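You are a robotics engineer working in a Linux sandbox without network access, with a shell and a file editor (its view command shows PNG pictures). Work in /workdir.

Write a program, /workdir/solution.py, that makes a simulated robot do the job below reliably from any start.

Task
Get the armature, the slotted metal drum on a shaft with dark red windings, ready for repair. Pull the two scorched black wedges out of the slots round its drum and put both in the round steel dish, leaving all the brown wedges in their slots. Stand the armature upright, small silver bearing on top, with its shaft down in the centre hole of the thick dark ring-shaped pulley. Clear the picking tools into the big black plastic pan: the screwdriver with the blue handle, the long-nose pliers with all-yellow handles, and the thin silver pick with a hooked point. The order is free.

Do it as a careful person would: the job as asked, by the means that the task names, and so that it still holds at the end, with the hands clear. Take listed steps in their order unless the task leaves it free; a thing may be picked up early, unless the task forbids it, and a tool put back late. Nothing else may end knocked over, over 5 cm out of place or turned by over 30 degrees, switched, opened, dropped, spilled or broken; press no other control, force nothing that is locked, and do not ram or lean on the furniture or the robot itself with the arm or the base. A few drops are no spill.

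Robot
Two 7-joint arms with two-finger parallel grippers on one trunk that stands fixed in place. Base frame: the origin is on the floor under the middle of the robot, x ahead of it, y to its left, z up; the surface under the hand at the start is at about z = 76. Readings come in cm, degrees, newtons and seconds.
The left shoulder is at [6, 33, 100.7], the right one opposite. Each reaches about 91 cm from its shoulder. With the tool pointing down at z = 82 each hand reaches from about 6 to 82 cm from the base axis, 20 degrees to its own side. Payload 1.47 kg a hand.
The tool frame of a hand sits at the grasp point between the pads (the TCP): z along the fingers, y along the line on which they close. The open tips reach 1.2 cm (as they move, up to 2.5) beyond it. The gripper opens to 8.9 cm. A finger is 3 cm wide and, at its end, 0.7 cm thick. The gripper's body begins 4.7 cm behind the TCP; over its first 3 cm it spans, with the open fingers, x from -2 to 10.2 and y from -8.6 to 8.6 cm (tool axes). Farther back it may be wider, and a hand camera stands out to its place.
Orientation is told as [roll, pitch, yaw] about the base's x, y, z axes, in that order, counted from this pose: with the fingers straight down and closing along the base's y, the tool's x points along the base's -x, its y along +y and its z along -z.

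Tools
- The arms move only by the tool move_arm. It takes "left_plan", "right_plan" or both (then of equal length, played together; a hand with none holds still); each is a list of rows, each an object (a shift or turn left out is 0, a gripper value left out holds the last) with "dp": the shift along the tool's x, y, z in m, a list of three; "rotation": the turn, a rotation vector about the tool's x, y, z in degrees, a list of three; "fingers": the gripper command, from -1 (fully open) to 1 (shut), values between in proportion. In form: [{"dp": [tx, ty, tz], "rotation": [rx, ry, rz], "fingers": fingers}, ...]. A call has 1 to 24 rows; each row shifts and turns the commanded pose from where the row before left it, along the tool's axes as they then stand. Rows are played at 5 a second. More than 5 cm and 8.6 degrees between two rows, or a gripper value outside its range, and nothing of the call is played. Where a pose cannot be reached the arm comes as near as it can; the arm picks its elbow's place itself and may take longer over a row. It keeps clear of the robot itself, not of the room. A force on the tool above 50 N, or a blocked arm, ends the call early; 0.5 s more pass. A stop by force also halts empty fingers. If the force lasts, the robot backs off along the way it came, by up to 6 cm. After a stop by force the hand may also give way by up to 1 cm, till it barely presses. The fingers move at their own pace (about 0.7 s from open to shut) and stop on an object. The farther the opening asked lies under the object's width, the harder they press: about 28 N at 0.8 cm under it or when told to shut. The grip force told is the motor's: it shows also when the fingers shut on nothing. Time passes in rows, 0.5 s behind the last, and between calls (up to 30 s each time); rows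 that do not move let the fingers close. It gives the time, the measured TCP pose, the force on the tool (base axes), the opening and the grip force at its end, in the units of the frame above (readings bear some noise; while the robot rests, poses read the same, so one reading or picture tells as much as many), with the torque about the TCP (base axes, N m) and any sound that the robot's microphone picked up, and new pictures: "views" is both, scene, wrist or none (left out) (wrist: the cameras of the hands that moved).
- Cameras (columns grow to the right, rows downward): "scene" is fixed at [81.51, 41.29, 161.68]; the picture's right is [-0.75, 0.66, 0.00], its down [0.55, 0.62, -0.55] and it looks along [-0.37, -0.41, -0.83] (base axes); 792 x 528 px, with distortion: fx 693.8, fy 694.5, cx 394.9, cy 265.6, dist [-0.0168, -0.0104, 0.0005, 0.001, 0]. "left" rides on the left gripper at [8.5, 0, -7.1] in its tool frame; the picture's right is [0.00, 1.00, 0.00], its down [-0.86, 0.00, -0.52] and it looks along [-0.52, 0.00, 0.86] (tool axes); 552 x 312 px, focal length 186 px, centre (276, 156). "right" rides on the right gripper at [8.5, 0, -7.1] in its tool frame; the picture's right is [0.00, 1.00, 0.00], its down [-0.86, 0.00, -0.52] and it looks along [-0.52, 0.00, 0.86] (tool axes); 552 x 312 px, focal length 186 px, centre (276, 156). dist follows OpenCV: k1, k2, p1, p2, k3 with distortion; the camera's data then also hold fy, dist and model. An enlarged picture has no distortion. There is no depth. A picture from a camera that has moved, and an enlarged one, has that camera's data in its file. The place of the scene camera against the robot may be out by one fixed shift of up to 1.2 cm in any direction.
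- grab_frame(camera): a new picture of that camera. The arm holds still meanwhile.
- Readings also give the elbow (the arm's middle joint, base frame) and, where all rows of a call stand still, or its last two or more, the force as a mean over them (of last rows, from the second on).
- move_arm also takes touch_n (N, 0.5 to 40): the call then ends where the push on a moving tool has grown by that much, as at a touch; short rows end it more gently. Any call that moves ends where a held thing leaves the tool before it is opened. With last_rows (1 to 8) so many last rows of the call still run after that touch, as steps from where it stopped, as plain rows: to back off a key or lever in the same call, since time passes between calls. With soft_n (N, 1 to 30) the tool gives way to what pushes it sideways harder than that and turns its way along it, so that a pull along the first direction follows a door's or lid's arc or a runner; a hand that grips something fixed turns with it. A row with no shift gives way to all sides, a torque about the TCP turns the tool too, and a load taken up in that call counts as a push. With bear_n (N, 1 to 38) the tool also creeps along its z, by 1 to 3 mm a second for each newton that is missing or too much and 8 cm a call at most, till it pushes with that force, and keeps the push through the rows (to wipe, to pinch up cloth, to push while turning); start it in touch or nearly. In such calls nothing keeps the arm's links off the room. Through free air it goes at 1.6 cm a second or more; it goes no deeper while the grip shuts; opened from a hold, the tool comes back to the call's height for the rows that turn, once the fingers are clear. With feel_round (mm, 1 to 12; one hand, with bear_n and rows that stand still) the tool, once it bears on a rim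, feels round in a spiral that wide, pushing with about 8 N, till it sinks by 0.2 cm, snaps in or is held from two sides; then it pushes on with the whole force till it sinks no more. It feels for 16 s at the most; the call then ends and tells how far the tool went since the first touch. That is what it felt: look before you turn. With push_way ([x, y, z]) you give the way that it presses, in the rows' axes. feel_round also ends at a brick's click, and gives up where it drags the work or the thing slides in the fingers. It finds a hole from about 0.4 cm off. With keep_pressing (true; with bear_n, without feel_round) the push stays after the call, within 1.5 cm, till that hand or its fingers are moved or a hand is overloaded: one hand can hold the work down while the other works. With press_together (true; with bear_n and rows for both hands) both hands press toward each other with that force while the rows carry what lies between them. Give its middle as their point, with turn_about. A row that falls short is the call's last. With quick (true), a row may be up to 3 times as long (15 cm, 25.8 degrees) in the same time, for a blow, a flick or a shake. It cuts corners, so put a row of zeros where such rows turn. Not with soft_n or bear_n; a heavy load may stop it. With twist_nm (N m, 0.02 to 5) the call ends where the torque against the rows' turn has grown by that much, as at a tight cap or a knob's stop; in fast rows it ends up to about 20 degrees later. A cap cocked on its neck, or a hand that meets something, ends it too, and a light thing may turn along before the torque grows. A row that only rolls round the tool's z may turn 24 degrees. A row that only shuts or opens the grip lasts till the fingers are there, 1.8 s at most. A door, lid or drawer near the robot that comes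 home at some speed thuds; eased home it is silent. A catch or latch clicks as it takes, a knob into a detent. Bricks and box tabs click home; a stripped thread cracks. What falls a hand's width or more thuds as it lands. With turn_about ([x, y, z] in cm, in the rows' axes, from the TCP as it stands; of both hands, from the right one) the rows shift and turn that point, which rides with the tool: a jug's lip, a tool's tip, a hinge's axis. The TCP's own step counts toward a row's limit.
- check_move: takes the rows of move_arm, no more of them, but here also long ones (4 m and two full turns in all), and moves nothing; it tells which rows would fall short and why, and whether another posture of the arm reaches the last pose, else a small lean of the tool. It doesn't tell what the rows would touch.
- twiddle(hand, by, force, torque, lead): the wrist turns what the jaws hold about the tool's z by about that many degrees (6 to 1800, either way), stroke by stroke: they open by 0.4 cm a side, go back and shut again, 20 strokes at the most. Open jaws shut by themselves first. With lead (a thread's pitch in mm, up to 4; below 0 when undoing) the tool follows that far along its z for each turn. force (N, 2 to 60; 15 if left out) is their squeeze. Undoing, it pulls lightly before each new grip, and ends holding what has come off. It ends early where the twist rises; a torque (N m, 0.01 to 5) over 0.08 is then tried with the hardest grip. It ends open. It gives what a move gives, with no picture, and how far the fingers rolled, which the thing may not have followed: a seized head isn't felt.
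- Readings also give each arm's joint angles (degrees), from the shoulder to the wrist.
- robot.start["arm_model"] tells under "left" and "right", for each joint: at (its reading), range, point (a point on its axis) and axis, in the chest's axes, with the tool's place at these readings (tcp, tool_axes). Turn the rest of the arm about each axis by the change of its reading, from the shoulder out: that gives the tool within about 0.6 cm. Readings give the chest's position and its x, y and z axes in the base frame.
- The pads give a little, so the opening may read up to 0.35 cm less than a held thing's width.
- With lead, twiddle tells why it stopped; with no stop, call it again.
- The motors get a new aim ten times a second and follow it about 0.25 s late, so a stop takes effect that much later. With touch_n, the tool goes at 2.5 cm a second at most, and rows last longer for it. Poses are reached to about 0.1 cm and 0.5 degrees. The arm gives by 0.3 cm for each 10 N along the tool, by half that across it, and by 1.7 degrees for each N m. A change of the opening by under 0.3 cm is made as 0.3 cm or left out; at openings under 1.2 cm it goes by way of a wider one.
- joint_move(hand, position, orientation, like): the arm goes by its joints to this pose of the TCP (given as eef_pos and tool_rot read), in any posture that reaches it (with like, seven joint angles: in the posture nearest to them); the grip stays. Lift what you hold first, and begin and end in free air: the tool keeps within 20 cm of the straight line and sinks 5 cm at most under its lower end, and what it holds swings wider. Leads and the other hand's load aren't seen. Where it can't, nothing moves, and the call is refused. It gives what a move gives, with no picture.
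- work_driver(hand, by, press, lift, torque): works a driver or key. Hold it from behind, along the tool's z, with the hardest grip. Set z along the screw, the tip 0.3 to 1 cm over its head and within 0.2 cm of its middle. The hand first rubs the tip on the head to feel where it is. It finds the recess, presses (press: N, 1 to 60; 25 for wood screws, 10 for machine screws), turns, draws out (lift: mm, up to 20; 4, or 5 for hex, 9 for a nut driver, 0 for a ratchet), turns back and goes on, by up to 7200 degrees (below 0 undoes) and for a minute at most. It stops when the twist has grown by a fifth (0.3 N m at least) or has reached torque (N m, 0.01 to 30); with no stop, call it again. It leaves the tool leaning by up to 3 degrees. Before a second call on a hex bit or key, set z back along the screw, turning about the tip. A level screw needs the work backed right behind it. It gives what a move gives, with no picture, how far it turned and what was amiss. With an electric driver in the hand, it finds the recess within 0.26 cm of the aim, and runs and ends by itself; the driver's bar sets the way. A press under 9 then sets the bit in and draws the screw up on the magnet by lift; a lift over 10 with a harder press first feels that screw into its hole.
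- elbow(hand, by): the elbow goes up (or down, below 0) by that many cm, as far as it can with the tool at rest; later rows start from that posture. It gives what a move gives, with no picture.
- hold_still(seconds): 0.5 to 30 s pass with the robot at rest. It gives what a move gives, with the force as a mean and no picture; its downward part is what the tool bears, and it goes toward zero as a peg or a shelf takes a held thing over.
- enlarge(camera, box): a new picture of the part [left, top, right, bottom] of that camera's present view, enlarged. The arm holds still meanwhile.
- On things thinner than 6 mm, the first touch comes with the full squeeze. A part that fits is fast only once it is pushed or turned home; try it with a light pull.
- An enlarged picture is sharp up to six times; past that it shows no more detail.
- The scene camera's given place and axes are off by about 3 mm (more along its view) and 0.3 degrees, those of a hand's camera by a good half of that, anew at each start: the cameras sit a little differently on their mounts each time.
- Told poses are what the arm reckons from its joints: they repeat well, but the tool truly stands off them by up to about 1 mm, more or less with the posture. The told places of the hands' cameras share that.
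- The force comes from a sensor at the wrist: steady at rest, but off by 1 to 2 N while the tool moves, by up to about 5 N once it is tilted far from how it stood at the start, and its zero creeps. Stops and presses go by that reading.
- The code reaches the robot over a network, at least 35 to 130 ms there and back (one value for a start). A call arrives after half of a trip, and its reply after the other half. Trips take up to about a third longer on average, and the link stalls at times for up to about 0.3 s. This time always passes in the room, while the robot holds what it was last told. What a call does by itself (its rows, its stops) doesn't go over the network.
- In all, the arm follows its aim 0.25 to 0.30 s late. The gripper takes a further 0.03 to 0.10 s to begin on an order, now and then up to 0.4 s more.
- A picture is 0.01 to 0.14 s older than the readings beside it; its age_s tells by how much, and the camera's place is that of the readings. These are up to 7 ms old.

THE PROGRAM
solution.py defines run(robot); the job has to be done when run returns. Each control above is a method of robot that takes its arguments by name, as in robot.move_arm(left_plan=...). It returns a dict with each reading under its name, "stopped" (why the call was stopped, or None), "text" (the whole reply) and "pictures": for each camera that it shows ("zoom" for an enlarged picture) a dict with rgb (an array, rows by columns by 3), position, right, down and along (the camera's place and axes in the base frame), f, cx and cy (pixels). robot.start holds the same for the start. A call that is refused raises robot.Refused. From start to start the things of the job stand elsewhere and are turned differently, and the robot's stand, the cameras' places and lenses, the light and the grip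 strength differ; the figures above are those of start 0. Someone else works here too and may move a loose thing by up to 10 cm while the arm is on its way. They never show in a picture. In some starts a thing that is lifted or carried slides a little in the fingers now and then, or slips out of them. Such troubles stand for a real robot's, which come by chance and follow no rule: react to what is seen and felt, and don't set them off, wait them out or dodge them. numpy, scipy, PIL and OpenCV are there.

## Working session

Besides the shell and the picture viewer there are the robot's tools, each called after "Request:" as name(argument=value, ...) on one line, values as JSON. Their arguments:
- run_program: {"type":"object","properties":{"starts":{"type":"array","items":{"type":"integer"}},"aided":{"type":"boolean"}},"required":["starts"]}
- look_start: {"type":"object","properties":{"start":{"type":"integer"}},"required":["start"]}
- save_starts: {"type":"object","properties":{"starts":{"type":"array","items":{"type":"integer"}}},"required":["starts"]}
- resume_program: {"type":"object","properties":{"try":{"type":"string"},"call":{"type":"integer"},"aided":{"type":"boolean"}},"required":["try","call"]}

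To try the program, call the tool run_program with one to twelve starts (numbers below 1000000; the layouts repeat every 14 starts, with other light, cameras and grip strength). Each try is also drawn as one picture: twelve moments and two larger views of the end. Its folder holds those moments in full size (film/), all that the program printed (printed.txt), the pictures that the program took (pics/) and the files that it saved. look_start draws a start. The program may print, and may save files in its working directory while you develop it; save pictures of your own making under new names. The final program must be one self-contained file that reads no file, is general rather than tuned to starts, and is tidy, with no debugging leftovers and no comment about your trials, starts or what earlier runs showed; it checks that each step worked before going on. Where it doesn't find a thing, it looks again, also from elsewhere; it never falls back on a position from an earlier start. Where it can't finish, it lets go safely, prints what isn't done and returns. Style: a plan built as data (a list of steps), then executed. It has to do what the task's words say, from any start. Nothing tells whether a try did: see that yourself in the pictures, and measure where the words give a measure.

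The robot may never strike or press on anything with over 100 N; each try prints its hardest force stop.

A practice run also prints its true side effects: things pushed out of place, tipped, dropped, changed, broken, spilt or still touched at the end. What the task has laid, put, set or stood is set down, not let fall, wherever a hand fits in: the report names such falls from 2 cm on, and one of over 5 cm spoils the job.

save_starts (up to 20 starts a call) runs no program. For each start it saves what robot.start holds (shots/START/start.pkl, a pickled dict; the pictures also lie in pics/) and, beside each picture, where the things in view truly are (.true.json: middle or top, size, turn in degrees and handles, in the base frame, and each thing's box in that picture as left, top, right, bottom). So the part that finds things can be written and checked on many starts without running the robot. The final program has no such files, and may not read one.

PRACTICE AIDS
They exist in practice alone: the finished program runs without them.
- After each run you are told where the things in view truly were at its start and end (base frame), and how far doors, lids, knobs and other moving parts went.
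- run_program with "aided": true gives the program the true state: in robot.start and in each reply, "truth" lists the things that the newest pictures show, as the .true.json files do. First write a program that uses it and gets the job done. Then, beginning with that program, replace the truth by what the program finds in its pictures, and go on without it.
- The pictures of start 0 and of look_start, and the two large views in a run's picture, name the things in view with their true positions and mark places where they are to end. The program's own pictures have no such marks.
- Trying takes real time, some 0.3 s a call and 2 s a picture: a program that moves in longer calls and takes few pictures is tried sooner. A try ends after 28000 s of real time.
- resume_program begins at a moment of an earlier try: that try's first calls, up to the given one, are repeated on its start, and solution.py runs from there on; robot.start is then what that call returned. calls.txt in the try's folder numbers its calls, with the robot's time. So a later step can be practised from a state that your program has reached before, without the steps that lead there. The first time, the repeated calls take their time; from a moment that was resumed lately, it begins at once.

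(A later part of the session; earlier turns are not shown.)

```bash
cd /workdir; cat src/a_geom.py src/b_kin.py src/c_rig.py
```

```text
import itertools
from collections import namedtuple

import cv2
import numpy as np
from scipy.optimize import least_squares
from scipy.spatial.transform import Rotation

# Lengths are in cm, angles in degrees unless a name says otherwise, forces in N.

UP = np.array([0.0, 0.0, 1.0])
SIDE = {"left": 1.0, "right": -1.0}
OTHER = {"left": "right", "right": "left"}

Pose = namedtuple("Pose", "p R")


class Setback(Exception):
    """A step did not go as meant; it may be tried again."""


class OutOfReach(Setback):
    """Neither arm has a way to make the move."""


class Lost(Setback):
    """A thing is not to be found."""


# --------------------------------------------------------------------------- geometry

def unit(v):
    v = np.asarray(v, float)
    return v / np.linalg.norm(v, axis=-1, keepdims=True)


def heading(azimuth):
    a = np.radians(azimuth)
    return np.array([np.cos(a), np.sin(a), 0.0])


def azimuth_of(v):
    return np.degrees(np.arctan2(v[1], v[0]))


def wrap(angle, period=360.0):
    return (angle + period / 2) % period - period / 2


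def at_height(p, z):
    return np.array([p[0], p[1], z], float)


def flat_distance(a, b):
    return float(np.hypot(a[0] - b[0], a[1] - b[1]))


def turn(axis, angle):
    return cv2.Rodrigues(unit(axis) * np.radians(angle))[0]


def turn_between(Ra, Rb):
    """Rotation vector, in degrees about the axes of Ra, that leads from Ra to Rb."""
    return np.degrees(Rotation.from_matrix(Ra.T @ Rb).as_rotvec())


def frame(z, x):
    """Axes whose third is z and whose first lies as near to x as it can."""
    z = unit(z)
    x = unit(x - z * np.dot(x, z))
    return np.column_stack([x, np.cross(z, x), z])


def leaning(azimuth, tilt):
    """Tool axes: fingers down, tipped by tilt toward azimuth, with the camera on that side."""
    t = np.radians(tilt)
    return frame(heading(azimuth) * np.sin(t) - UP * np.cos(t), heading(azimuth) * np.cos(t) + UP * np.sin(t))


def rolled(R):
    """The same grasp with the camera on the other side."""
    return R * [-1.0, -1.0, 1.0]


def shifted(pose, by):
    return Pose(pose.p + by, pose.R)


def raised(pose, z):
    return Pose(at_height(pose.p, max(z, pose.p[2])), pose.R)


def backed(pose, distance):
    return shifted(pose, -distance * pose.R[:, 2])


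def subdivide(start, poses, step, swing):
    """The way from start through poses, cut into pieces of at most step cm and swing degrees."""
    pieces = []
    for goal in poses:
        spin = turn_between(start.R, goal.R)
        n = int(np.ceil(max(np.linalg.norm(goal.p - start.p) / step, np.linalg.norm(spin) / swing, 1e-6)))
        for f in np.arange(1, n + 1) / n:
            pieces.append(Pose(start.p + f * (goal.p - start.p), start.R @ cv2.Rodrigues(np.radians(f * spin))[0]))
        start = goal
    return pieces


def swung(pose, pivot, yaw, to):
    """Poses that turn the tool by yaw about the upright through pivot while that point travels to `to`."""
    n = int(np.ceil(abs(yaw) / 30 + 1e-6))
    poses = []
    for f in np.arange(1, n + 1) / n:
        Q = turn(UP, f * yaw)
        poses.append(Pose(pivot + f * (to - pivot) + Q @ (pose.p - pivot), Q @ pose.R))
    return poses


def both_ways(yaw):
    """The turns to the left and to the right that come to this yaw, without the needlessly long."""
    return [y for y in (wrap(yaw), wrap(yaw) - 360 * np.sign(wrap(yaw))) if abs(y) < 290][:1 + (wrap(yaw) != 0)]


# --------------------------------------------------------------------------- kinematics

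TOOL_DOWN = np.diag([-1.0, 1.0, -1.0])
CAMERA_IN_TOOL = np.array([8.5, 0.0, -7.1])
CAMERA_LEAN = 31.2
FULL_OPENING = 8.88
ARM_SPAN = 64.3
UNREACHABLE = 1000.0


def tip_reach(opening):
    """How far the finger tips stand beyond the TCP at this opening."""
    return float(np.interp(opening, [3.1, 4.45, 6.64, 8.03, 8.88], [2.5, 2.4, 1.98, 1.58, 1.25]))


class Arm:
    """Kinematics of one arm. Postures are rows of seven joint angles in radians, many at a time."""

    def __init__(self, start, hand):
        model = start["arm_model"][hand]
        chest, origin = np.array(start["chest axes"]).T, np.array(start["chest position"])
        self.side = SIDE[hand]
        self.zero = np.radians(model["at"])
        self.low, self.high = np.radians(model["range"]).T
        self.points = np.array(model["point"]) @ chest.T + origin
        self.axes = unit(model["axis"]) @ chest.T
        self.skew = np.array([np.cross(np.eye(3), axis) for axis in self.axes])
        self.tcp = chest @ model["tcp"] + origin
        self.tool = Rotation.from_matrix(chest @ np.array(model["tool_axes"]).T).as_matrix()
        self.shoulder = self.points[0]

    def forward(self, q):
        """TCP, tool axes, joint points and joint axes."""
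        R, t = np.tile(np.eye(3), (len(q), 1, 1)), np.zeros((len(q), 3))
        points, axes = np.empty((len(q), 7, 3)), np.empty((len(q), 7, 3))
        for i, K in enumerate(self.skew):
            points[:, i], axes[:, i] = R @ self.points[i] + t, R @ self.axes[i]
            d = (q[:, i] - self.zero[i])[:, None, None]
            R = R @ (np.eye(3) + np.sin(d) * K + (1 - np.cos(d)) * (K @ K))
            t = points[:, i] - R @ self.points[i]
        return R @ self.tcp + t, R @ self.tool, points, axes

    def solve(self, q, pose, rounds):
        """Move the postures toward the pose by the least joint motion; also gives what is left to go."""
        for k in range(rounds + 1):
            tcp, R, points, axes = self.forward(q)
            spin = Rotation.from_matrix(pose.R @ R.transpose(0, 2, 1)).as_rotvec()
            error = np.hstack([pose.p - tcp, 20 * spin])
            miss = np.linalg.norm(error, axis=1)
            if k == rounds:
                return q, miss, points
            Jt = np.concatenate([np.cross(axes, tcp[:, None] - points), 20 * axes], axis=2)
            damped = Jt.transpose(0, 2, 1) @ Jt + (1 + miss)[:, None, None] * np.eye(6)
            dq = (Jt @ np.linalg.solve(damped, error[..., None]))[..., 0]
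            dq *= 0.4 / np.maximum(np.abs(dq).max(axis=1, keepdims=True), 0.4)
            q = np.clip(q + dq, self.low, self.high)

    def strain(self, q, points):
        """How awkward postures are: joints near their stops, a stretched arm, a low or inward elbow."""
        degrees = np.degrees(q)
        room = np.degrees(np.minimum(q - self.low, self.high - q))
        elbow = points[:, 3]
        return ((np.maximum(0, 18 - room) ** 2).sum(axis=1) / 12
                + np.maximum(0, 55 - degrees[:, 3]) ** 2 / 25
                + np.maximum(0, 108 - elbow[:, 2]) ** 2 / 5
                + np.maximum(0, 14 - self.side * elbow[:, 1]) ** 2 / 5
                + np.maximum(0, np.abs(degrees[:, 2]) - 35) / 12)

    def follow(self, q, poses, limit):
        """The worst strain that postures at poses[0] come to on straight ways through the other poses."""
        cost = np.zeros(len(q))
        for pose in [poses[0]] + subdivide(poses[0], poses[1:], 3.0, 7.0):
            after, miss, points = self.solve(q, pose, 2)
            whirl = np.maximum(0, np.degrees(np.abs(after - q).max(axis=1)) - 14)
            cost = np.maximum(cost, self.strain(after, points) + whirl + UNREACHABLE * (miss > 0.5))
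            q = after
            if cost.min() >= limit:
                break
        return cost

    def postures(self, pose):
        """A spread of elbow-up postures that reach the pose."""
        bearing = -self.side * azimuth_of(pose.p - self.shoulder)
        wrists = [(0, 50), (80, 50), (-80, 50), (0, -30), (100, -40), (-100, -40)]
        seeds = [[bearing - 0.7 * swivel, 25, swivel, 100, roll, bend, spin]
                 for swivel in (-65, -30, 0, 35) for roll, bend in wrists for spin in (-120, 0, 120)]
        q, miss, points = self.solve(np.radians(seeds), pose, 30)
        q = q[(miss < 0.2) & (self.strain(q, points) < 40)]
        return q[np.unique(np.round(q / 0.35), axis=0, return_index=True)[1]]

    def overreach(self, poses):
        """By how much the wrist would have to go beyond the stretched arm."""
        flange_to_tcp = np.linalg.norm(np.dot(self.tcp - self.points[5], self.tool[:, 2]))
        offset = np.linalg.norm(np.cross(self.tcp - self.points[5], self.tool[:, 2]))
        worst = 0.0
        for p, R in poses:
            x, y, z = (p - flange_to_tcp * R[:, 2] - self.shoulder) @ R
            worst = max(worst, np.hypot(z, np.hypot(x, y) - offset))
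        return worst - ARM_SPAN

    def drawn_in(self, pose, margin=3.0):
        """The pose, moved toward the shoulder as far as it takes to bring it well within reach."""
        inward = unit((self.shoulder - pose.p) * [1, 1, 0])
        for _ in range(25):
            if self.overreach([pose]) < -margin:
                break
            pose = shifted(pose, inward)
        return pose

    def balls(self, q):
        """Centres (postures, n, 3) and radii of balls that enclose the arm and its hand."""
        tcp, R, points, _ = self.forward(q)
        elbow, wrist = points[:, 3], points[:, 5]
        links = [elbow + f * (self.shoulder - elbow) for f in (0.5, 0.25)]
        links += [elbow + f * (wrist - elbow) for f in (0, 0.25, 0.5, 0.75, 1)]
        hand = [(0, 0, -27), (0, 0, -18), (0, 0, -10), (8.5, 0, -7), (0, 5, -4), (0, -5, -4), (0, 0, 0)]
        centres = np.stack(links + [tcp + R @ offset for offset in hand], axis=1)
        return centres, np.array([7.0] * 7 + [6.5, 6.5, 7.0, 3.5, 4.0, 4.0, 3.0])


# --------------------------------------------------------------------------- moving the robot

TABLE = 76.0
CLUTTER_TOP = TABLE + 14.0      # nothing within reach on the bench stands taller
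CRUISE = TABLE + 23.0           # TCP height at which a hand may swing about freely

HARDEST_ROUTE = 45.0

Route = namedtuple("Route", "hand poses cost detail", defaults=(0.0, None))


class Rig:
    """The robot, with its latest readings and with moves in the base frame."""

    def __init__(self, robot):
        self.robot = robot
        self.now = robot.start
        self.arms = {hand: Arm(robot.start, hand) for hand in SIDE}

    def pose(self, hand):
        R = Rotation.from_euler("xyz", self.now[hand + "_tool_rot"], degrees=True).as_matrix()
        return Pose(np.array(self.now[hand + "_eef_pos"], float), R @ TOOL_DOWN)

    def posture(self, hand):
        return np.radians([self.now[hand + "_joint angles"]])

    def opening(self, hand):
        return self.now[hand + "_grip_width"]

    def force(self, hand):
        return np.array(self.now[hand + "_ft_force"], float)

    def call(self, control, **arguments):
        try:
            return getattr(self.robot, control)(**arguments)
        except self.robot.Refused as refusal:
            raise Setback(f"{control} was refused: {refusal}") from None

    def play(self, hand, rows, **options):
        self.now = self.call("move_arm", **{hand + "_plan": rows}, **options)
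        return self.now["stopped"]

    def slide(self, hand, poses, step=4.0, swing=8.0, **options):
        """Go straight from pose to pose; gives the reason if the way was cut short."""
        here, rows = self.pose(hand), []
        for pose in subdivide(here, poses, step, swing):
            rows.append({"dp": ((pose.p - here.p) @ here.R / 100).tolist(),
                         "rotation": turn_between(here.R, pose.R).tolist()})
            here = pose
        for first in range(0, len(rows), 24):
            stopped = self.play(hand, rows[first:first + 24], **options)
            if stopped:
                return stopped
        return None

    def is_gripping(self, hand):
        return self.now[hand + "_finger_force"] > 5

    def is_at(self, hand, pose, within=0.6, turned=3.0):
        here = self.pose(hand)
        return np.linalg.norm(here.p - pose.p) < within and np.linalg.norm(turn_between(here.R, pose.R)) < turned

    def move(self, hand, poses, **options):
        """Like slide, but the last pose has to be reached."""
        stopped = self.slide(hand, poses, **options)
        if not stopped and not self.is_at(hand, poses[-1]):
            stopped = self.slide(hand, poses[-1:], **options)
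        if stopped or not self.is_at(hand, poses[-1]):
            raise Setback(f"the {hand} hand did not arrive: {stopped or 'out of reach'}")

    def set_opening(self, hand, opening, **options):
        row = {"fingers": float(np.clip(1 - 2 * opening / FULL_OPENING, -1, 1))}
        if abs(self.opening(hand) - opening) > 0.1:
            self.play(hand, [row, row], **options)
        return self.opening(hand)

    def rest(self, hand):
        """The steady force on a hand."""
        self.now = self.call("hold_still", seconds=0.5)
        return self.force(hand)

    def best(self, routes):
        """The easiest of the routes, and the posture to begin it in."""
        found, lowest, postures = None, HARDEST_ROUTE, {}
        for route in sorted(routes, key=lambda route: route.cost):
            arm, first = self.arms[route.hand], route.poses[0]
            if route.cost >= lowest - 1 or arm.overreach(route.poses) > 0:
                continue
            key = (route.hand, first.p.tobytes(), first.R.tobytes())
            q = postures[key] = postures[key] if key in postures else arm.postures(first)
            if len(q):
                change = np.abs(q - self.posture(route.hand)).max(axis=1)
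                cost = route.cost + 0.3 * change + arm.follow(q, route.poses, lowest - route.cost)
                if cost.min() < lowest:
                    found, lowest = (route, q[cost.argmin()]), cost.min()
        if found is None:
            raise OutOfReach("no way within reach")
        return found

    def clearance(self, hand, q):
        """The least room that postures leave to the clutter and to the other arm."""
        centres, radii = self.arms[hand].balls(q)
        others, other_radii = self.arms[OTHER[hand]].balls(self.posture(OTHER[hand]))
        gaps = np.linalg.norm(centres[:, :, None] - others[0], axis=3) - radii[:, None] - other_radii
        return min(gaps.min(), (centres[..., 2] - radii).min() - CLUTTER_TOP)

    def swing_to(self, hand, q):
        """Go by the joints to a posture, through a halfway posture if the direct way is not clear."""
        arm, start = self.arms[hand], self.posture(hand)[0]
        fractions = np.linspace(0, 1, 16)[:, None]
        ways = [[q]]
        for lift in (15, 35):
            ways.append([(start + q) / 2 - np.radians([0, lift, 0, 0, 0, 0, 0]), q])
        needed = min(0.0, self.clearance(hand, np.array([start, q])) - 0.5)
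        for way in ways:
            legs = [a + fractions * (b - a) for a, b in zip([start] + way, way)]
            if self.clearance(hand, np.vstack(legs)) < needed:
                continue
            try:
                for goal in way:
                    tcp, R = (value[0] for value in arm.forward(goal[None])[:2])
                    angles = Rotation.from_matrix(R @ TOOL_DOWN).as_euler("xyz", degrees=True)
                    self.now = self.call("joint_move", hand=hand, position=tcp.tolist(),
                                         orientation=angles.tolist(), like=np.degrees(goal).tolist())
                return
            except Setback:
                continue
        raise Setback(f"no clear way for the {hand} arm")

    def over(self, hand, pose):
        """A pose at cruising height from which the hand can come down to this one."""
        return self.arms[hand].drawn_in(raised(pose, CRUISE))

    def rise(self, hand):
        here = self.pose(hand)
        if here.p[2] < CRUISE - 1:
            self.slide(hand, [self.over(hand, here)])

    def begin(self, routes):
        """Choose among the routes and bring its empty hand to the first pose, in a posture fit for the rest."""
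        route, q = self.best(routes)
        self.rise(route.hand)
        self.swing_to(route.hand, q)
        self.move(route.hand, route.poses[:1])
        return route

    def make_room(self, route):
        """Park the other hand, unless it is well away from the route."""
        other = OTHER[route.hand]
        y = [pose.p[1] for pose in route.poses + [self.pose(route.hand)]]
        if min(SIDE[other] * (self.pose(other).p[1] - np.array(y))) < 45:
            self.park(other)

    def park(self, hand):
        """Take an empty hand out of the way, to its own side."""
        pose = Pose(np.array([22.0, 62.0 * SIDE[hand], CRUISE + 8]), leaning(60 * SIDE[hand], 0))
        if not self.is_at(hand, pose):
            self.begin([Route(hand, [pose])])
```

```bash
cd /workdir; cat src/d_vision.py src/e_armature.py
```

```text
# --------------------------------------------------------------------------- pictures

BENCH = (16.0, 95.0, 60.0)      # the part of it that the arms can work on: nearest x, farthest x, half width


def ramp(value, zero, one):
    return np.clip((value - zero) / (one - zero), 0.0, 1.0)


def blurred(image, sigma):
    return cv2.GaussianBlur(image, (0, 0), sigma) if sigma > 0.25 else image


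class View:
    """A picture with its camera. Screens are convex clouds of points that hide the scene behind them."""

    def __init__(self, picture, screens=()):
        self.rgb = picture["rgb"].astype(np.float32)
        self.eye = np.array(picture["position"], float)
        self.axes = np.array([picture["right"], picture["down"], picture["along"]], float)
        self.focal = np.array([picture["f"], picture.get("fy", picture["f"])])
        self.centre = np.array([picture["cx"], picture["cy"]])
        self.distortion = picture.get("dist", (0.0,) * 5)
        self.clear = np.ones(self.rgb.shape[:2], np.float32)
        for cloud in screens:
            if self.depth(cloud).min() > 1:
                corners = np.clip(self.project(cloud), -2e4, 2e4).astype(np.int32)
                cv2.fillConvexPoly(self.clear, cv2.convexHull(corners), 0.0)

    def depth(self, points):
        return (points - self.eye) @ self.axes[2]

    def project(self, points):
        local = (points - self.eye) @ self.axes.T
        x, y = np.moveaxis(local[..., :2] / np.maximum(local[..., 2:], 1e-3), -1, 0)
        k1, k2, p1, p2, k3 = self.distortion
        r2 = np.minimum(x * x + y * y, 1.0)
        gain = 1 + r2 * (k1 + r2 * (k2 + r2 * k3))
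        bent = [x * gain + 2 * p1 * x * y + p2 * (r2 + 2 * x * x), y * gain + p1 * (r2 + 2 * y * y) + 2 * p2 * x * y]
        return np.stack(bent, axis=-1) * self.focal + self.centre

    def features(self, points, scale):
        """Edges and colours on a grid of points that has `scale` points to the cm, and where they are in sight."""
        pixels = np.clip(self.project(points) - 0.5, -9, 9999).astype(np.float32)
        clear = cv2.remap(self.clear, pixels, None, cv2.INTER_NEAREST)
        clear = cv2.erode(clear, np.ones((5, 5), np.uint8))
        if not clear.any():
            return {name: 0 * clear for name in FEATURES}, clear
        fineness = self.focal[0] / np.median(self.depth(points[clear > 0])) / scale
        rgb = cv2.remap(blurred(self.rgb, 0.4 * fineness), pixels, None, cv2.INTER_LINEAR, borderMode=cv2.BORDER_REPLICATE)
        r, g, b = np.moveaxis(np.log(blurred(rgb, 0.6) + 8), -1, 0)
        light, warm, sallow = (r + g + b) / 3, r - g, g - b
        width = np.hypot(1.0, 0.8 / fineness)
        steps = [(cv2.Sobel(c, -1, 1, 0) + 1j * cv2.Sobel(c, -1, 0, 1)) * width / 3 for c in (light, warm, sallow)]
        edges = sum(s * s for s in steps) / (sum(np.abs(s) ** 2 for s in steps) + 0.13 ** 2)
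        bright = np.percentile(light[clear > 0], 75)
        return {
            "edges": edges,
            "light": light,
            "blue": ramp(warm, -0.1, -0.45) * ramp(sallow, -0.05, -0.25),
            "yellow": ramp(sallow - warm, 0.0, 0.2) * ramp(sallow, 0.2, 0.35) * ramp(warm, -0.15, 0.0),
            "wine": ramp(warm - sallow, 0.27, 0.5) * ramp(warm, 0.25, 0.45) * ramp(light - bright, -0.1, -0.4),
            "grey": ramp(warm + sallow, 0.42, 0.28),
            "black": ramp(light - bright, -0.25, -0.7) * ramp(np.abs(warm - 0.1), 0.45, 0.25),
        }, clear


FEATURES = ("edges", "light", "blue", "yellow", "wine", "grey", "black")


class Patch:
    """What some views show, laid on a square of a plane. Each spot is taken from the views that face it best."""

    def __init__(self, views, plane, half, scale):
        self.plane, self.scale, self.middle = plane, scale, int(half * scale)
        ticks = np.arange(-self.middle, self.middle + 1) / scale
        points = plane.p + ticks[None, :, None] * plane.R[:, 0] + ticks[:, None, None] * plane.R[:, 1]
        sums, total = dict.fromkeys(FEATURES, 0.0), 0.0
        for view in views:
            features, clear = view.features(points, scale)
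            weight = clear * (0.1 + np.abs(unit(view.eye - points) @ plane.R[:, 2])).astype(np.float32) ** 10
            total = total + weight
            sums = {name: sums[name] + weight * features[name] for name in FEATURES}
        self.points, self.clear = points, (total > 0).astype(np.float32)
        self.maps = {name: sums[name] / np.where(total > 0, total, 1) for name in FEATURES}

    def within(self, score, radius):
        """The smoothed map of scores, struck out beyond radius from the middle and off the bench."""
        x, y, _ = np.moveaxis(self.points, -1, 0)
        near = np.linalg.norm(self.points - self.plane.p, axis=-1) <= radius
        return np.where(near & (x > BENCH[0]) & (x < BENCH[1]) & (np.abs(y) < BENCH[2]), blurred(score, 0.7), -1.0)


# --------------------------------------------------------------------------- flat things

def arc(radius, start=0, end=180, centre=(0, 0)):
    angles = np.radians(np.linspace(start, end, 2 + int(abs(end - start) / 6)))
    return list(centre + radius * np.column_stack([np.cos(angles), np.sin(angles)]))


# Outlines from above, one half of each, with x along the thing. The body has the colour; lines are further edges;
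# at blanks there must be no edge. The height is that of the outline; a thing looks the same again after period.
Shape = namedtuple("Shape", "height period detail colour body lines blanks sure")
SHAPES = {
    "screwdriver": Shape(TABLE + 1.7, 360, 1.0, "blue",
                         [(0, 0), (0, 0.7), (-0.7, 1), (-1.6, 0.87), (-3.2, 1.1), (-5.5, 1.3), (-7, 1.15), (-7.85, 0.6), (-7.85, 0)],
                         [[(0.2, 0.25), (7, 0.25)]], [], 0.55),
    "pliers": Shape(TABLE + 1.1, 360, 1.0, "yellow",
                    [(-2, 0.55), (-1.65, 1.5), (-2.7, 1.8), (-4.5, 2), (-6.2, 2.1), (-8.3, 1.75), (-8.3, 0.78), (-6.2, 1.1), (-2.7, 0.77), (-2, 0.55)],
                    [[(3.8, 0.15), (0.8, 0.75), (0, 0.92), (-0.7, 0.8), (-1.65, 1.35)]], [], 0.55),
    "pick": Shape(TABLE + 0.9, 360, 1.3, None,
                  [(0, 0.15), (0, 0.43), (4.9, 0.43), (4.9, 0)],
                  [[(-0.1, 0.16), (-2.8, 0.16)]] * 2,
                  [[(-0.6, 0.6), (-2.3, 0.6)], [(5.4, 0.43), (7, 0.43)], [(-4.3, 0.2), (-5.5, 0.2)], [(0, 1.1), (4.9, 1.1)]], 0.55),
    "wedge": Shape(TABLE + 0.5, 180, 2.0, "black",
                   [(1, 0), (1, 0.2), (-1, 0.2), (-1, 0)], [],
                   [[(1.3, 0.2), (1.9, 0.2)], [(-1.3, 0.2), (-1.9, 0.2)]], 0.55),
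    "pulley": Shape(TABLE + 4.1, 0, 1.3, None, arc(5.2), [arc(r) for r in (1.75, 2.3, 2.95, 3.25, 4.0)], [], 0.55),
    "dish": Shape(TABLE + 4.2, 0, 0.7, "grey", arc(7.4), [], [], 0.55),
    "pan": Shape(TABLE + 5.8, 180, 0.5, "black",
                 [(11, 0)] + arc(2.6, 0, 90, (8.4, 5.4)) + arc(2.6, 90, 180, (-8.4, 5.4)) + [(-11, 0)], [], [], 0.55),
}

Sighting = namedtuple("Sighting", "score pose")


def traced(lines, scale):
    """Points, as complex numbers, every half grid step along the lines and their mirror images, and their ways."""
    points, ways = [np.zeros(0, complex)], [np.zeros(0, complex)]
    for line in lines:
        corners = np.array(line, float) @ [1, 1j]
        for a, b in zip(corners, corners[1:]):
            n = int(np.ceil(abs(b - a) * 2 * scale))
            if n:
                points.append(a + (b - a) * (np.arange(n) + 0.5) / n)
                ways.append(np.full(n, (b - a) / abs(b - a) * np.sqrt(abs(b - a) / n)))
    points, ways = np.concatenate(points), np.concatenate(ways)
    return np.concatenate([points, points.conj()]), np.concatenate([ways, ways.conj()])


def extent(name):
    return float(np.abs(traced([SHAPES[name].body] + SHAPES[name].lines, 1)[0]).max())


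def stencils(shape, yaw, scale):
    """Correlation kernels of a shape: edge ways, edge weights, and body against its surroundings."""
    spin = np.exp(1j * np.radians(yaw))
    (points, ways), (blanks, blank_ways) = traced([shape.body] + shape.lines, scale), traced(shape.blanks, scale)
    length = np.sum(np.abs(ways) ** 2)
    spots = np.concatenate([points, blanks]) * spin * scale
    rim = max(2, int(round(0.09 * np.abs(points).max() * scale)))
    half = int(np.abs(spots).max()) + 2 * rim + 2
    cells = np.round(spots.imag).astype(int) + half, np.round(spots.real).astype(int) + half
    across, weights = np.zeros((2 * half + 1,) * 2, np.complex64), np.zeros((2 * half + 1,) * 2, np.float32)
    np.add.at(across, cells, np.concatenate([-ways ** 2, blank_ways ** 2]) * spin ** 2 / length)
    np.add.at(weights, cells, np.concatenate([np.abs(ways) ** 2, 0 * blanks.real]) / length)
    body, corners = np.zeros(weights.shape, np.uint8), np.array(shape.body, float) @ [1, 1j]
    for outline in (corners, corners.conj()):
        outline = outline * spin * scale + half * (1 + 1j)
        cv2.fillPoly(body, [np.round(16 * np.column_stack([outline.real, outline.imag])).astype(np.int32)], 1, shift=4)
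    grown = [cv2.dilate(body, cv2.getStructuringElement(cv2.MORPH_ELLIPSE, (2 * k + 1,) * 2)) for k in (1, 1 + rim)]
    inside, around = cv2.erode(body, np.ones((2, 2), np.uint8)), grown[1] - grown[0]
    return across, weights, (inside / max(1, inside.sum())).astype(np.float32), (around / around.sum()).astype(np.float32)


def correlate(image, kernel):
    return cv2.filter2D(np.ascontiguousarray(image, np.float32), -1, np.ascontiguousarray(kernel), borderType=cv2.BORDER_CONSTANT)


def match(shape, patch, yaws):
    """For each spot of the patch, how well the shape fits there at best, and at which yaw."""
    best, best_yaw = np.full(patch.clear.shape, -1.0), np.zeros(patch.clear.shape)
    edges = patch.maps["edges"]
    for yaw in yaws:
        across, weights, inside, around = stencils(shape, yaw, patch.scale)
        score = correlate(edges.real, across.real) + correlate(edges.imag, across.imag)
        score /= np.maximum(correlate(patch.clear, weights), 0.7)
        if shape.colour:
            share = [correlate(patch.maps[shape.colour], k) / np.maximum(correlate(patch.clear, k), 0.6) for k in (inside, around)]
            score = (score + share[0] - share[1]) / 2
        best_yaw[score > best] = yaw
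        best = np.maximum(best, score)
    return best, best_yaw


def peaks(score, apart, count):
    """(column, row) of the highest peaks of a map, highest first."""
    score, found = score.copy(), []
    for _ in range(count):
        found.append(cv2.minMaxLoc(score)[3])
        cv2.circle(score, found[-1], int(apart), -1.0, -1)
    return found


def level(point, z):
    return Pose(at_height(point, z), np.eye(3))


def spot_flat(name, views, centre, radius, count):
    """The likeliest places of a flat thing within about radius of centre."""
    shape, size = SHAPES[name], extent(name)
    patch = Patch(views, level(centre, shape.height), radius + size, 4.5 * shape.detail)
    score, yaws = match(shape, patch, np.arange(0, shape.period or 1, min(15.0, 45 / size / shape.detail)))
    return [Sighting(score[row, column], Pose(patch.points[row, column], turn(UP, yaws[row, column])))
            for column, row in peaks(patch.within(score, radius), max(1.2, 0.6 * size) * patch.scale, count)]


def measure_flat(name, views, guess):
    """The pose of a flat thing that lies about at guess."""
    shape, size = SHAPES[name], extent(name)
    patch = Patch(views, level(guess.p, shape.height), 1.3 * size + 2, 9 * shape.detail)
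    steps = np.arange(-5, 6) * 12 / size / shape.detail if shape.period else np.zeros(1)
    score, yaws = match(shape, patch, azimuth_of(guess.R[:, 0]) + steps)
    column, row = peaks(patch.within(score, 0.4 + 0.1 * size), 1, 1)[0]
    return Sighting(score[row, column], Pose(patch.points[row, column], turn(UP, yaws[row, column])))

# --------------------------------------------------------------------------- the armature in pictures

DRUM_RADIUS, DRUM_TOP = 3.8, 0.95
ARMATURE = {    # a stack of cylinders: from and to along the axis, counted from the middle toward the bearing; radius
    "long shaft": (-5.5, -2.2, 0.5),
    "lower windings": (-2.1, -1.2, 3.05),
    "drum": (-1.2, DRUM_TOP, DRUM_RADIUS),
    "upper windings": (DRUM_TOP, 1.8, 3.05),
    "commutator": (1.8, 3.7, 1.33),
    "bearing": (4.0, 4.7, 1.1),
    "short shaft": (3.7, 5.5, 0.5),
}
SEATED = SHAPES["pulley"].height + 2.2      # height of the armature's middle when it stands in the pulley
LYING = TABLE + 4.2
RESTING_TILTS = (53, 127)                   # on the drum's edge and on one or the other end of the shaft


def stands(armature):
    return armature.R[2, 2] > np.cos(np.radians(14))


def on_cylinder(radius, s, angles):
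    radius, s, angles = np.broadcast_arrays(radius, s, angles)
    return np.stack([radius * np.cos(angles), radius * np.sin(angles), s], axis=-1).reshape(-1, 3)


def unhidden(points, eye):
    """Which points, given in the armature's axes like the eye, are not behind a part of it."""
    low, high, radius = np.array(list(ARMATURE.values())).T
    ray = eye - points
    ends = (np.array([low + 0.03, high - 0.03])[:, None] - points[:, 2:]) / np.where(ray[:, 2:], ray[:, 2:], 1e-9)
    enter, leave = np.maximum(ends.min(axis=0), 0), np.minimum(ends.max(axis=0), 1)
    nearest = -np.sum(points[:, :2] * ray[:, :2], axis=1) / np.sum(ray[:, :2] ** 2, axis=1)
    t = np.clip(nearest[:, None], enter, leave)
    distance = np.linalg.norm(points[:, None, :2] + t[..., None] * ray[:, None, :2], axis=2)
    return ~((enter < leave) & (distance < radius - 0.03)).any(axis=1)


def armature_marks(pose, eye):
    """Offsets from the middle of what the eye sees: edge points and their ways, windings, and bare metal."""
    R = frame(pose.R[:, 2], eye - pose.p + 1e-6)
    eye = (eye - pose.p) @ R
    edges, ways = [], []
    for name, (low, high, radius) in ARMATURE.items():
        if "windings" in name:
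            continue
        angles = np.linspace(0, 2 * np.pi, int(10 + 14 * radius), endpoint=False)
        for s in (low, high) if name in ("drum", "bearing") else (max(low, high, key=abs),):
            edges.append(on_cylinder(radius, s, angles))
            ways.append(on_cylinder(1, 0, angles + np.pi / 2))
        if eye[0] > 1.2 * radius:
            flanks = np.arccos(radius / eye[0]) * np.array([-1, 1])
            edges.append(on_cylinder(radius, np.arange(low + 0.15, high, 0.25)[:, None], flanks))
            ways.append(np.tile(UP, (len(edges[-1]), 1)))
    edges, ways = np.vstack(edges), np.vstack(ways)
    angles = np.linspace(0, 2 * np.pi, 30, endpoint=False)
    windings = np.vstack([on_cylinder(r, s, angles) for r, s in ((2.1, 1.8), (2.8, 1.8), (3.05, 1.35), (3.05, -1.7), (2.4, -2.1))])
    metal = np.vstack([on_cylinder(r, s, angles) for r, s in ((3.8, 0.5), (3.8, -0.7), (3.55, 0.95), (3.55, -1.2), (1.1, 4.4))])
    seen = unhidden(edges, eye)
    return [marks @ R.T for marks in (edges[seen], ways[seen], windings[unhidden(windings, eye)], metal[unhidden(metal, eye)])]


class Portrait(Patch):
    """A patch that faces the camera, on which points in space can be looked up."""

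    def __init__(self, view, centre, half, scale):
        super().__init__([view], Pose(centre, frame(centre - view.eye, view.axes[0])), half, scale)
        self.eye = view.eye

    def spots(self, points):
        """Column + 1j * row."""
        local = (points - self.eye) @ self.plane.R
        return (local[..., 0] + 1j * local[..., 1]) / local[..., 2] * np.linalg.norm(self.plane.p - self.eye) * self.scale + self.middle * (1 + 1j)

    def read(self, image, points):
        spots = self.spots(points)
        return cv2.remap(np.ascontiguousarray(image, np.float32), spots.real.astype(np.float32), spots.imag.astype(np.float32), cv2.INTER_LINEAR)

    def share(self, colour, points):
        """How much of each row of points has this colour."""
        return self.read(self.maps[colour], points).sum(axis=1) / np.maximum(self.read(self.clear, points).sum(axis=1), 0.5 * points.shape[1])

    def edginess(self, edges, points, ways):
        """How well edges run along the ways through each row of points."""
        way = self.spots(points + 0.05 * ways) - self.spots(points)
        across = -way ** 2 / np.maximum(np.abs(way) ** 2, 1e-9)
        agreement = self.read(edges.real, points) * across.real + self.read(edges.imag, points) * across.imag
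        return agreement.sum(axis=1) / np.maximum(self.read(self.clear, points).sum(axis=1), 0.6 * points.shape[1])


def settle(portrait, guess, give, stages):
    """Shift and tip a guess of the armature till it fits. It is held to its height and tilt as loosely as give."""
    random, pose = np.random.default_rng(0), guess
    for blur, spread, rounds in stages:
        edges = portrait.maps["edges"]
        edges = blurred(edges.real.copy(), blur * portrait.scale) + 1j * blurred(edges.imag.copy(), blur * portrait.scale)
        points, ways, windings, metal = armature_marks(pose, portrait.eye)
        mean, spreads = np.zeros(6), spread * np.array([1, 1, min(1.0, give), 0.13, 0.13, 0.13])
        for _ in range(rounds):
            trials = mean + spreads * random.normal(size=(100, 6))
            trials[0] = mean
            spins = Rotation.from_rotvec(np.cross(pose.R[:, 2], trials[:, 3:])).as_matrix().transpose(0, 2, 1)
            places = (pose.p + trials[:, :3])[:, None]
            scores = (0.65 * portrait.edginess(edges, places + points @ spins, ways @ spins)
                      + 0.35 * (portrait.share("wine", places + windings @ spins) - portrait.share("wine", places + metal @ spins)))
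            tilts = np.arccos(np.clip((pose.R[:, 2] @ spins)[:, 2], -1, 1)) - np.arccos(np.clip(guess.R[2, 2], -1, 1))
            scores -= 0.01 * np.log1p(((places[:, 0, 2] - guess.p[2]) ** 2 + (8 * tilts) ** 2) / give ** 2)
            elite = trials[np.argsort(-scores)[:12]]
            mean, spreads = elite.mean(axis=0), 0.4 * spreads + 0.6 * elite.std(axis=0)
        spin = Rotation.from_rotvec(np.cross(pose.R[:, 2], mean[3:])).as_matrix()
        pose = Pose(pose.p + mean[:3], spin @ pose.R)
    return Sighting(scores.max(), pose)


def measure_armature(view, guess, give=0.3):
    """The pose of the armature, which is about at guess."""
    return settle(Portrait(view, guess.p, 9, 14), guess, give, [(0.2, 0.5, 5), (0.08, 0.25, 6), (0.04, 0.1, 6)])


def spot_windings(views, centre, radius, count):
    """The likeliest places of the dark red windings within about radius of centre."""
    patch = Patch(views, level(centre, LYING + 1.5), radius + 3, 4)
    wine = blurred(patch.maps["wine"], 1.5 * patch.scale)
    return [Sighting(wine[row, column], level(patch.points[row, column], LYING + 1.5))
            for column, row in peaks(patch.within(wine, radius), 6 * patch.scale, count)]


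def pose_armature(view, windings):
    """The pose of an armature whose windings are seen at this point, in whichever way it rests."""
    portrait, sight, found = Portrait(view, windings, 11, 7), windings - view.eye, []
    rests = [(SEATED, 0, 0)] + [(LYING, tilt, yaw) for tilt in RESTING_TILTS for yaw in range(0, 360, 20)]
    for height, tilt, yaw in rests:
        R = turn(UP, yaw) @ turn([0, 1, 0], tilt)
        offset = armature_marks(Pose(windings, R), view.eye)[2].mean(axis=0)
        middle = windings + sight * (height + offset[2] - windings[2]) / sight[2] - offset
        found.append(settle(portrait, Pose(middle, R), 0.3, [(0.2, 0.7, 3)]))
    found.sort(key=lambda sighting: -sighting.score)
    return max((measure_armature(view, sighting.pose) for sighting in found[:4]), key=lambda sighting: sighting.score)


def wedge_signs(view, armature):
    """Directions from the axis round the drum, and how clearly a black wedge sticks out of it at each."""
    portrait = Portrait(view, armature.p + 1.8 * armature.R[:, 2], 6.5, 20)
    R = frame(armature.R[:, 2], view.eye - armature.p)
    angles = np.radians(np.arange(-70, 70.5, 1))

    def bars(aside):
        points = armature.p + on_cylinder(3.55, np.linspace(1.35, 2.3, 12), angles[:, None]).reshape(-1, 12, 3) @ R.T
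        return points + aside * unit(np.cross(R[:, 2], view.eye - points))

    black = np.mean([portrait.share("black", bars(aside)) for aside in (-0.1, 0, 0.1)], axis=0)
    beside = np.maximum(*(portrait.share("black", bars(aside)) for aside in (-0.42, 0.42)))
    outline = np.mean([portrait.edginess(portrait.maps["edges"], bars(aside), R[:, 2]) for aside in (-0.21, 0.21)], axis=0)
    return on_cylinder(1, 0, angles) @ R.T, (black - 0.5 * beside + outline) / 2
```

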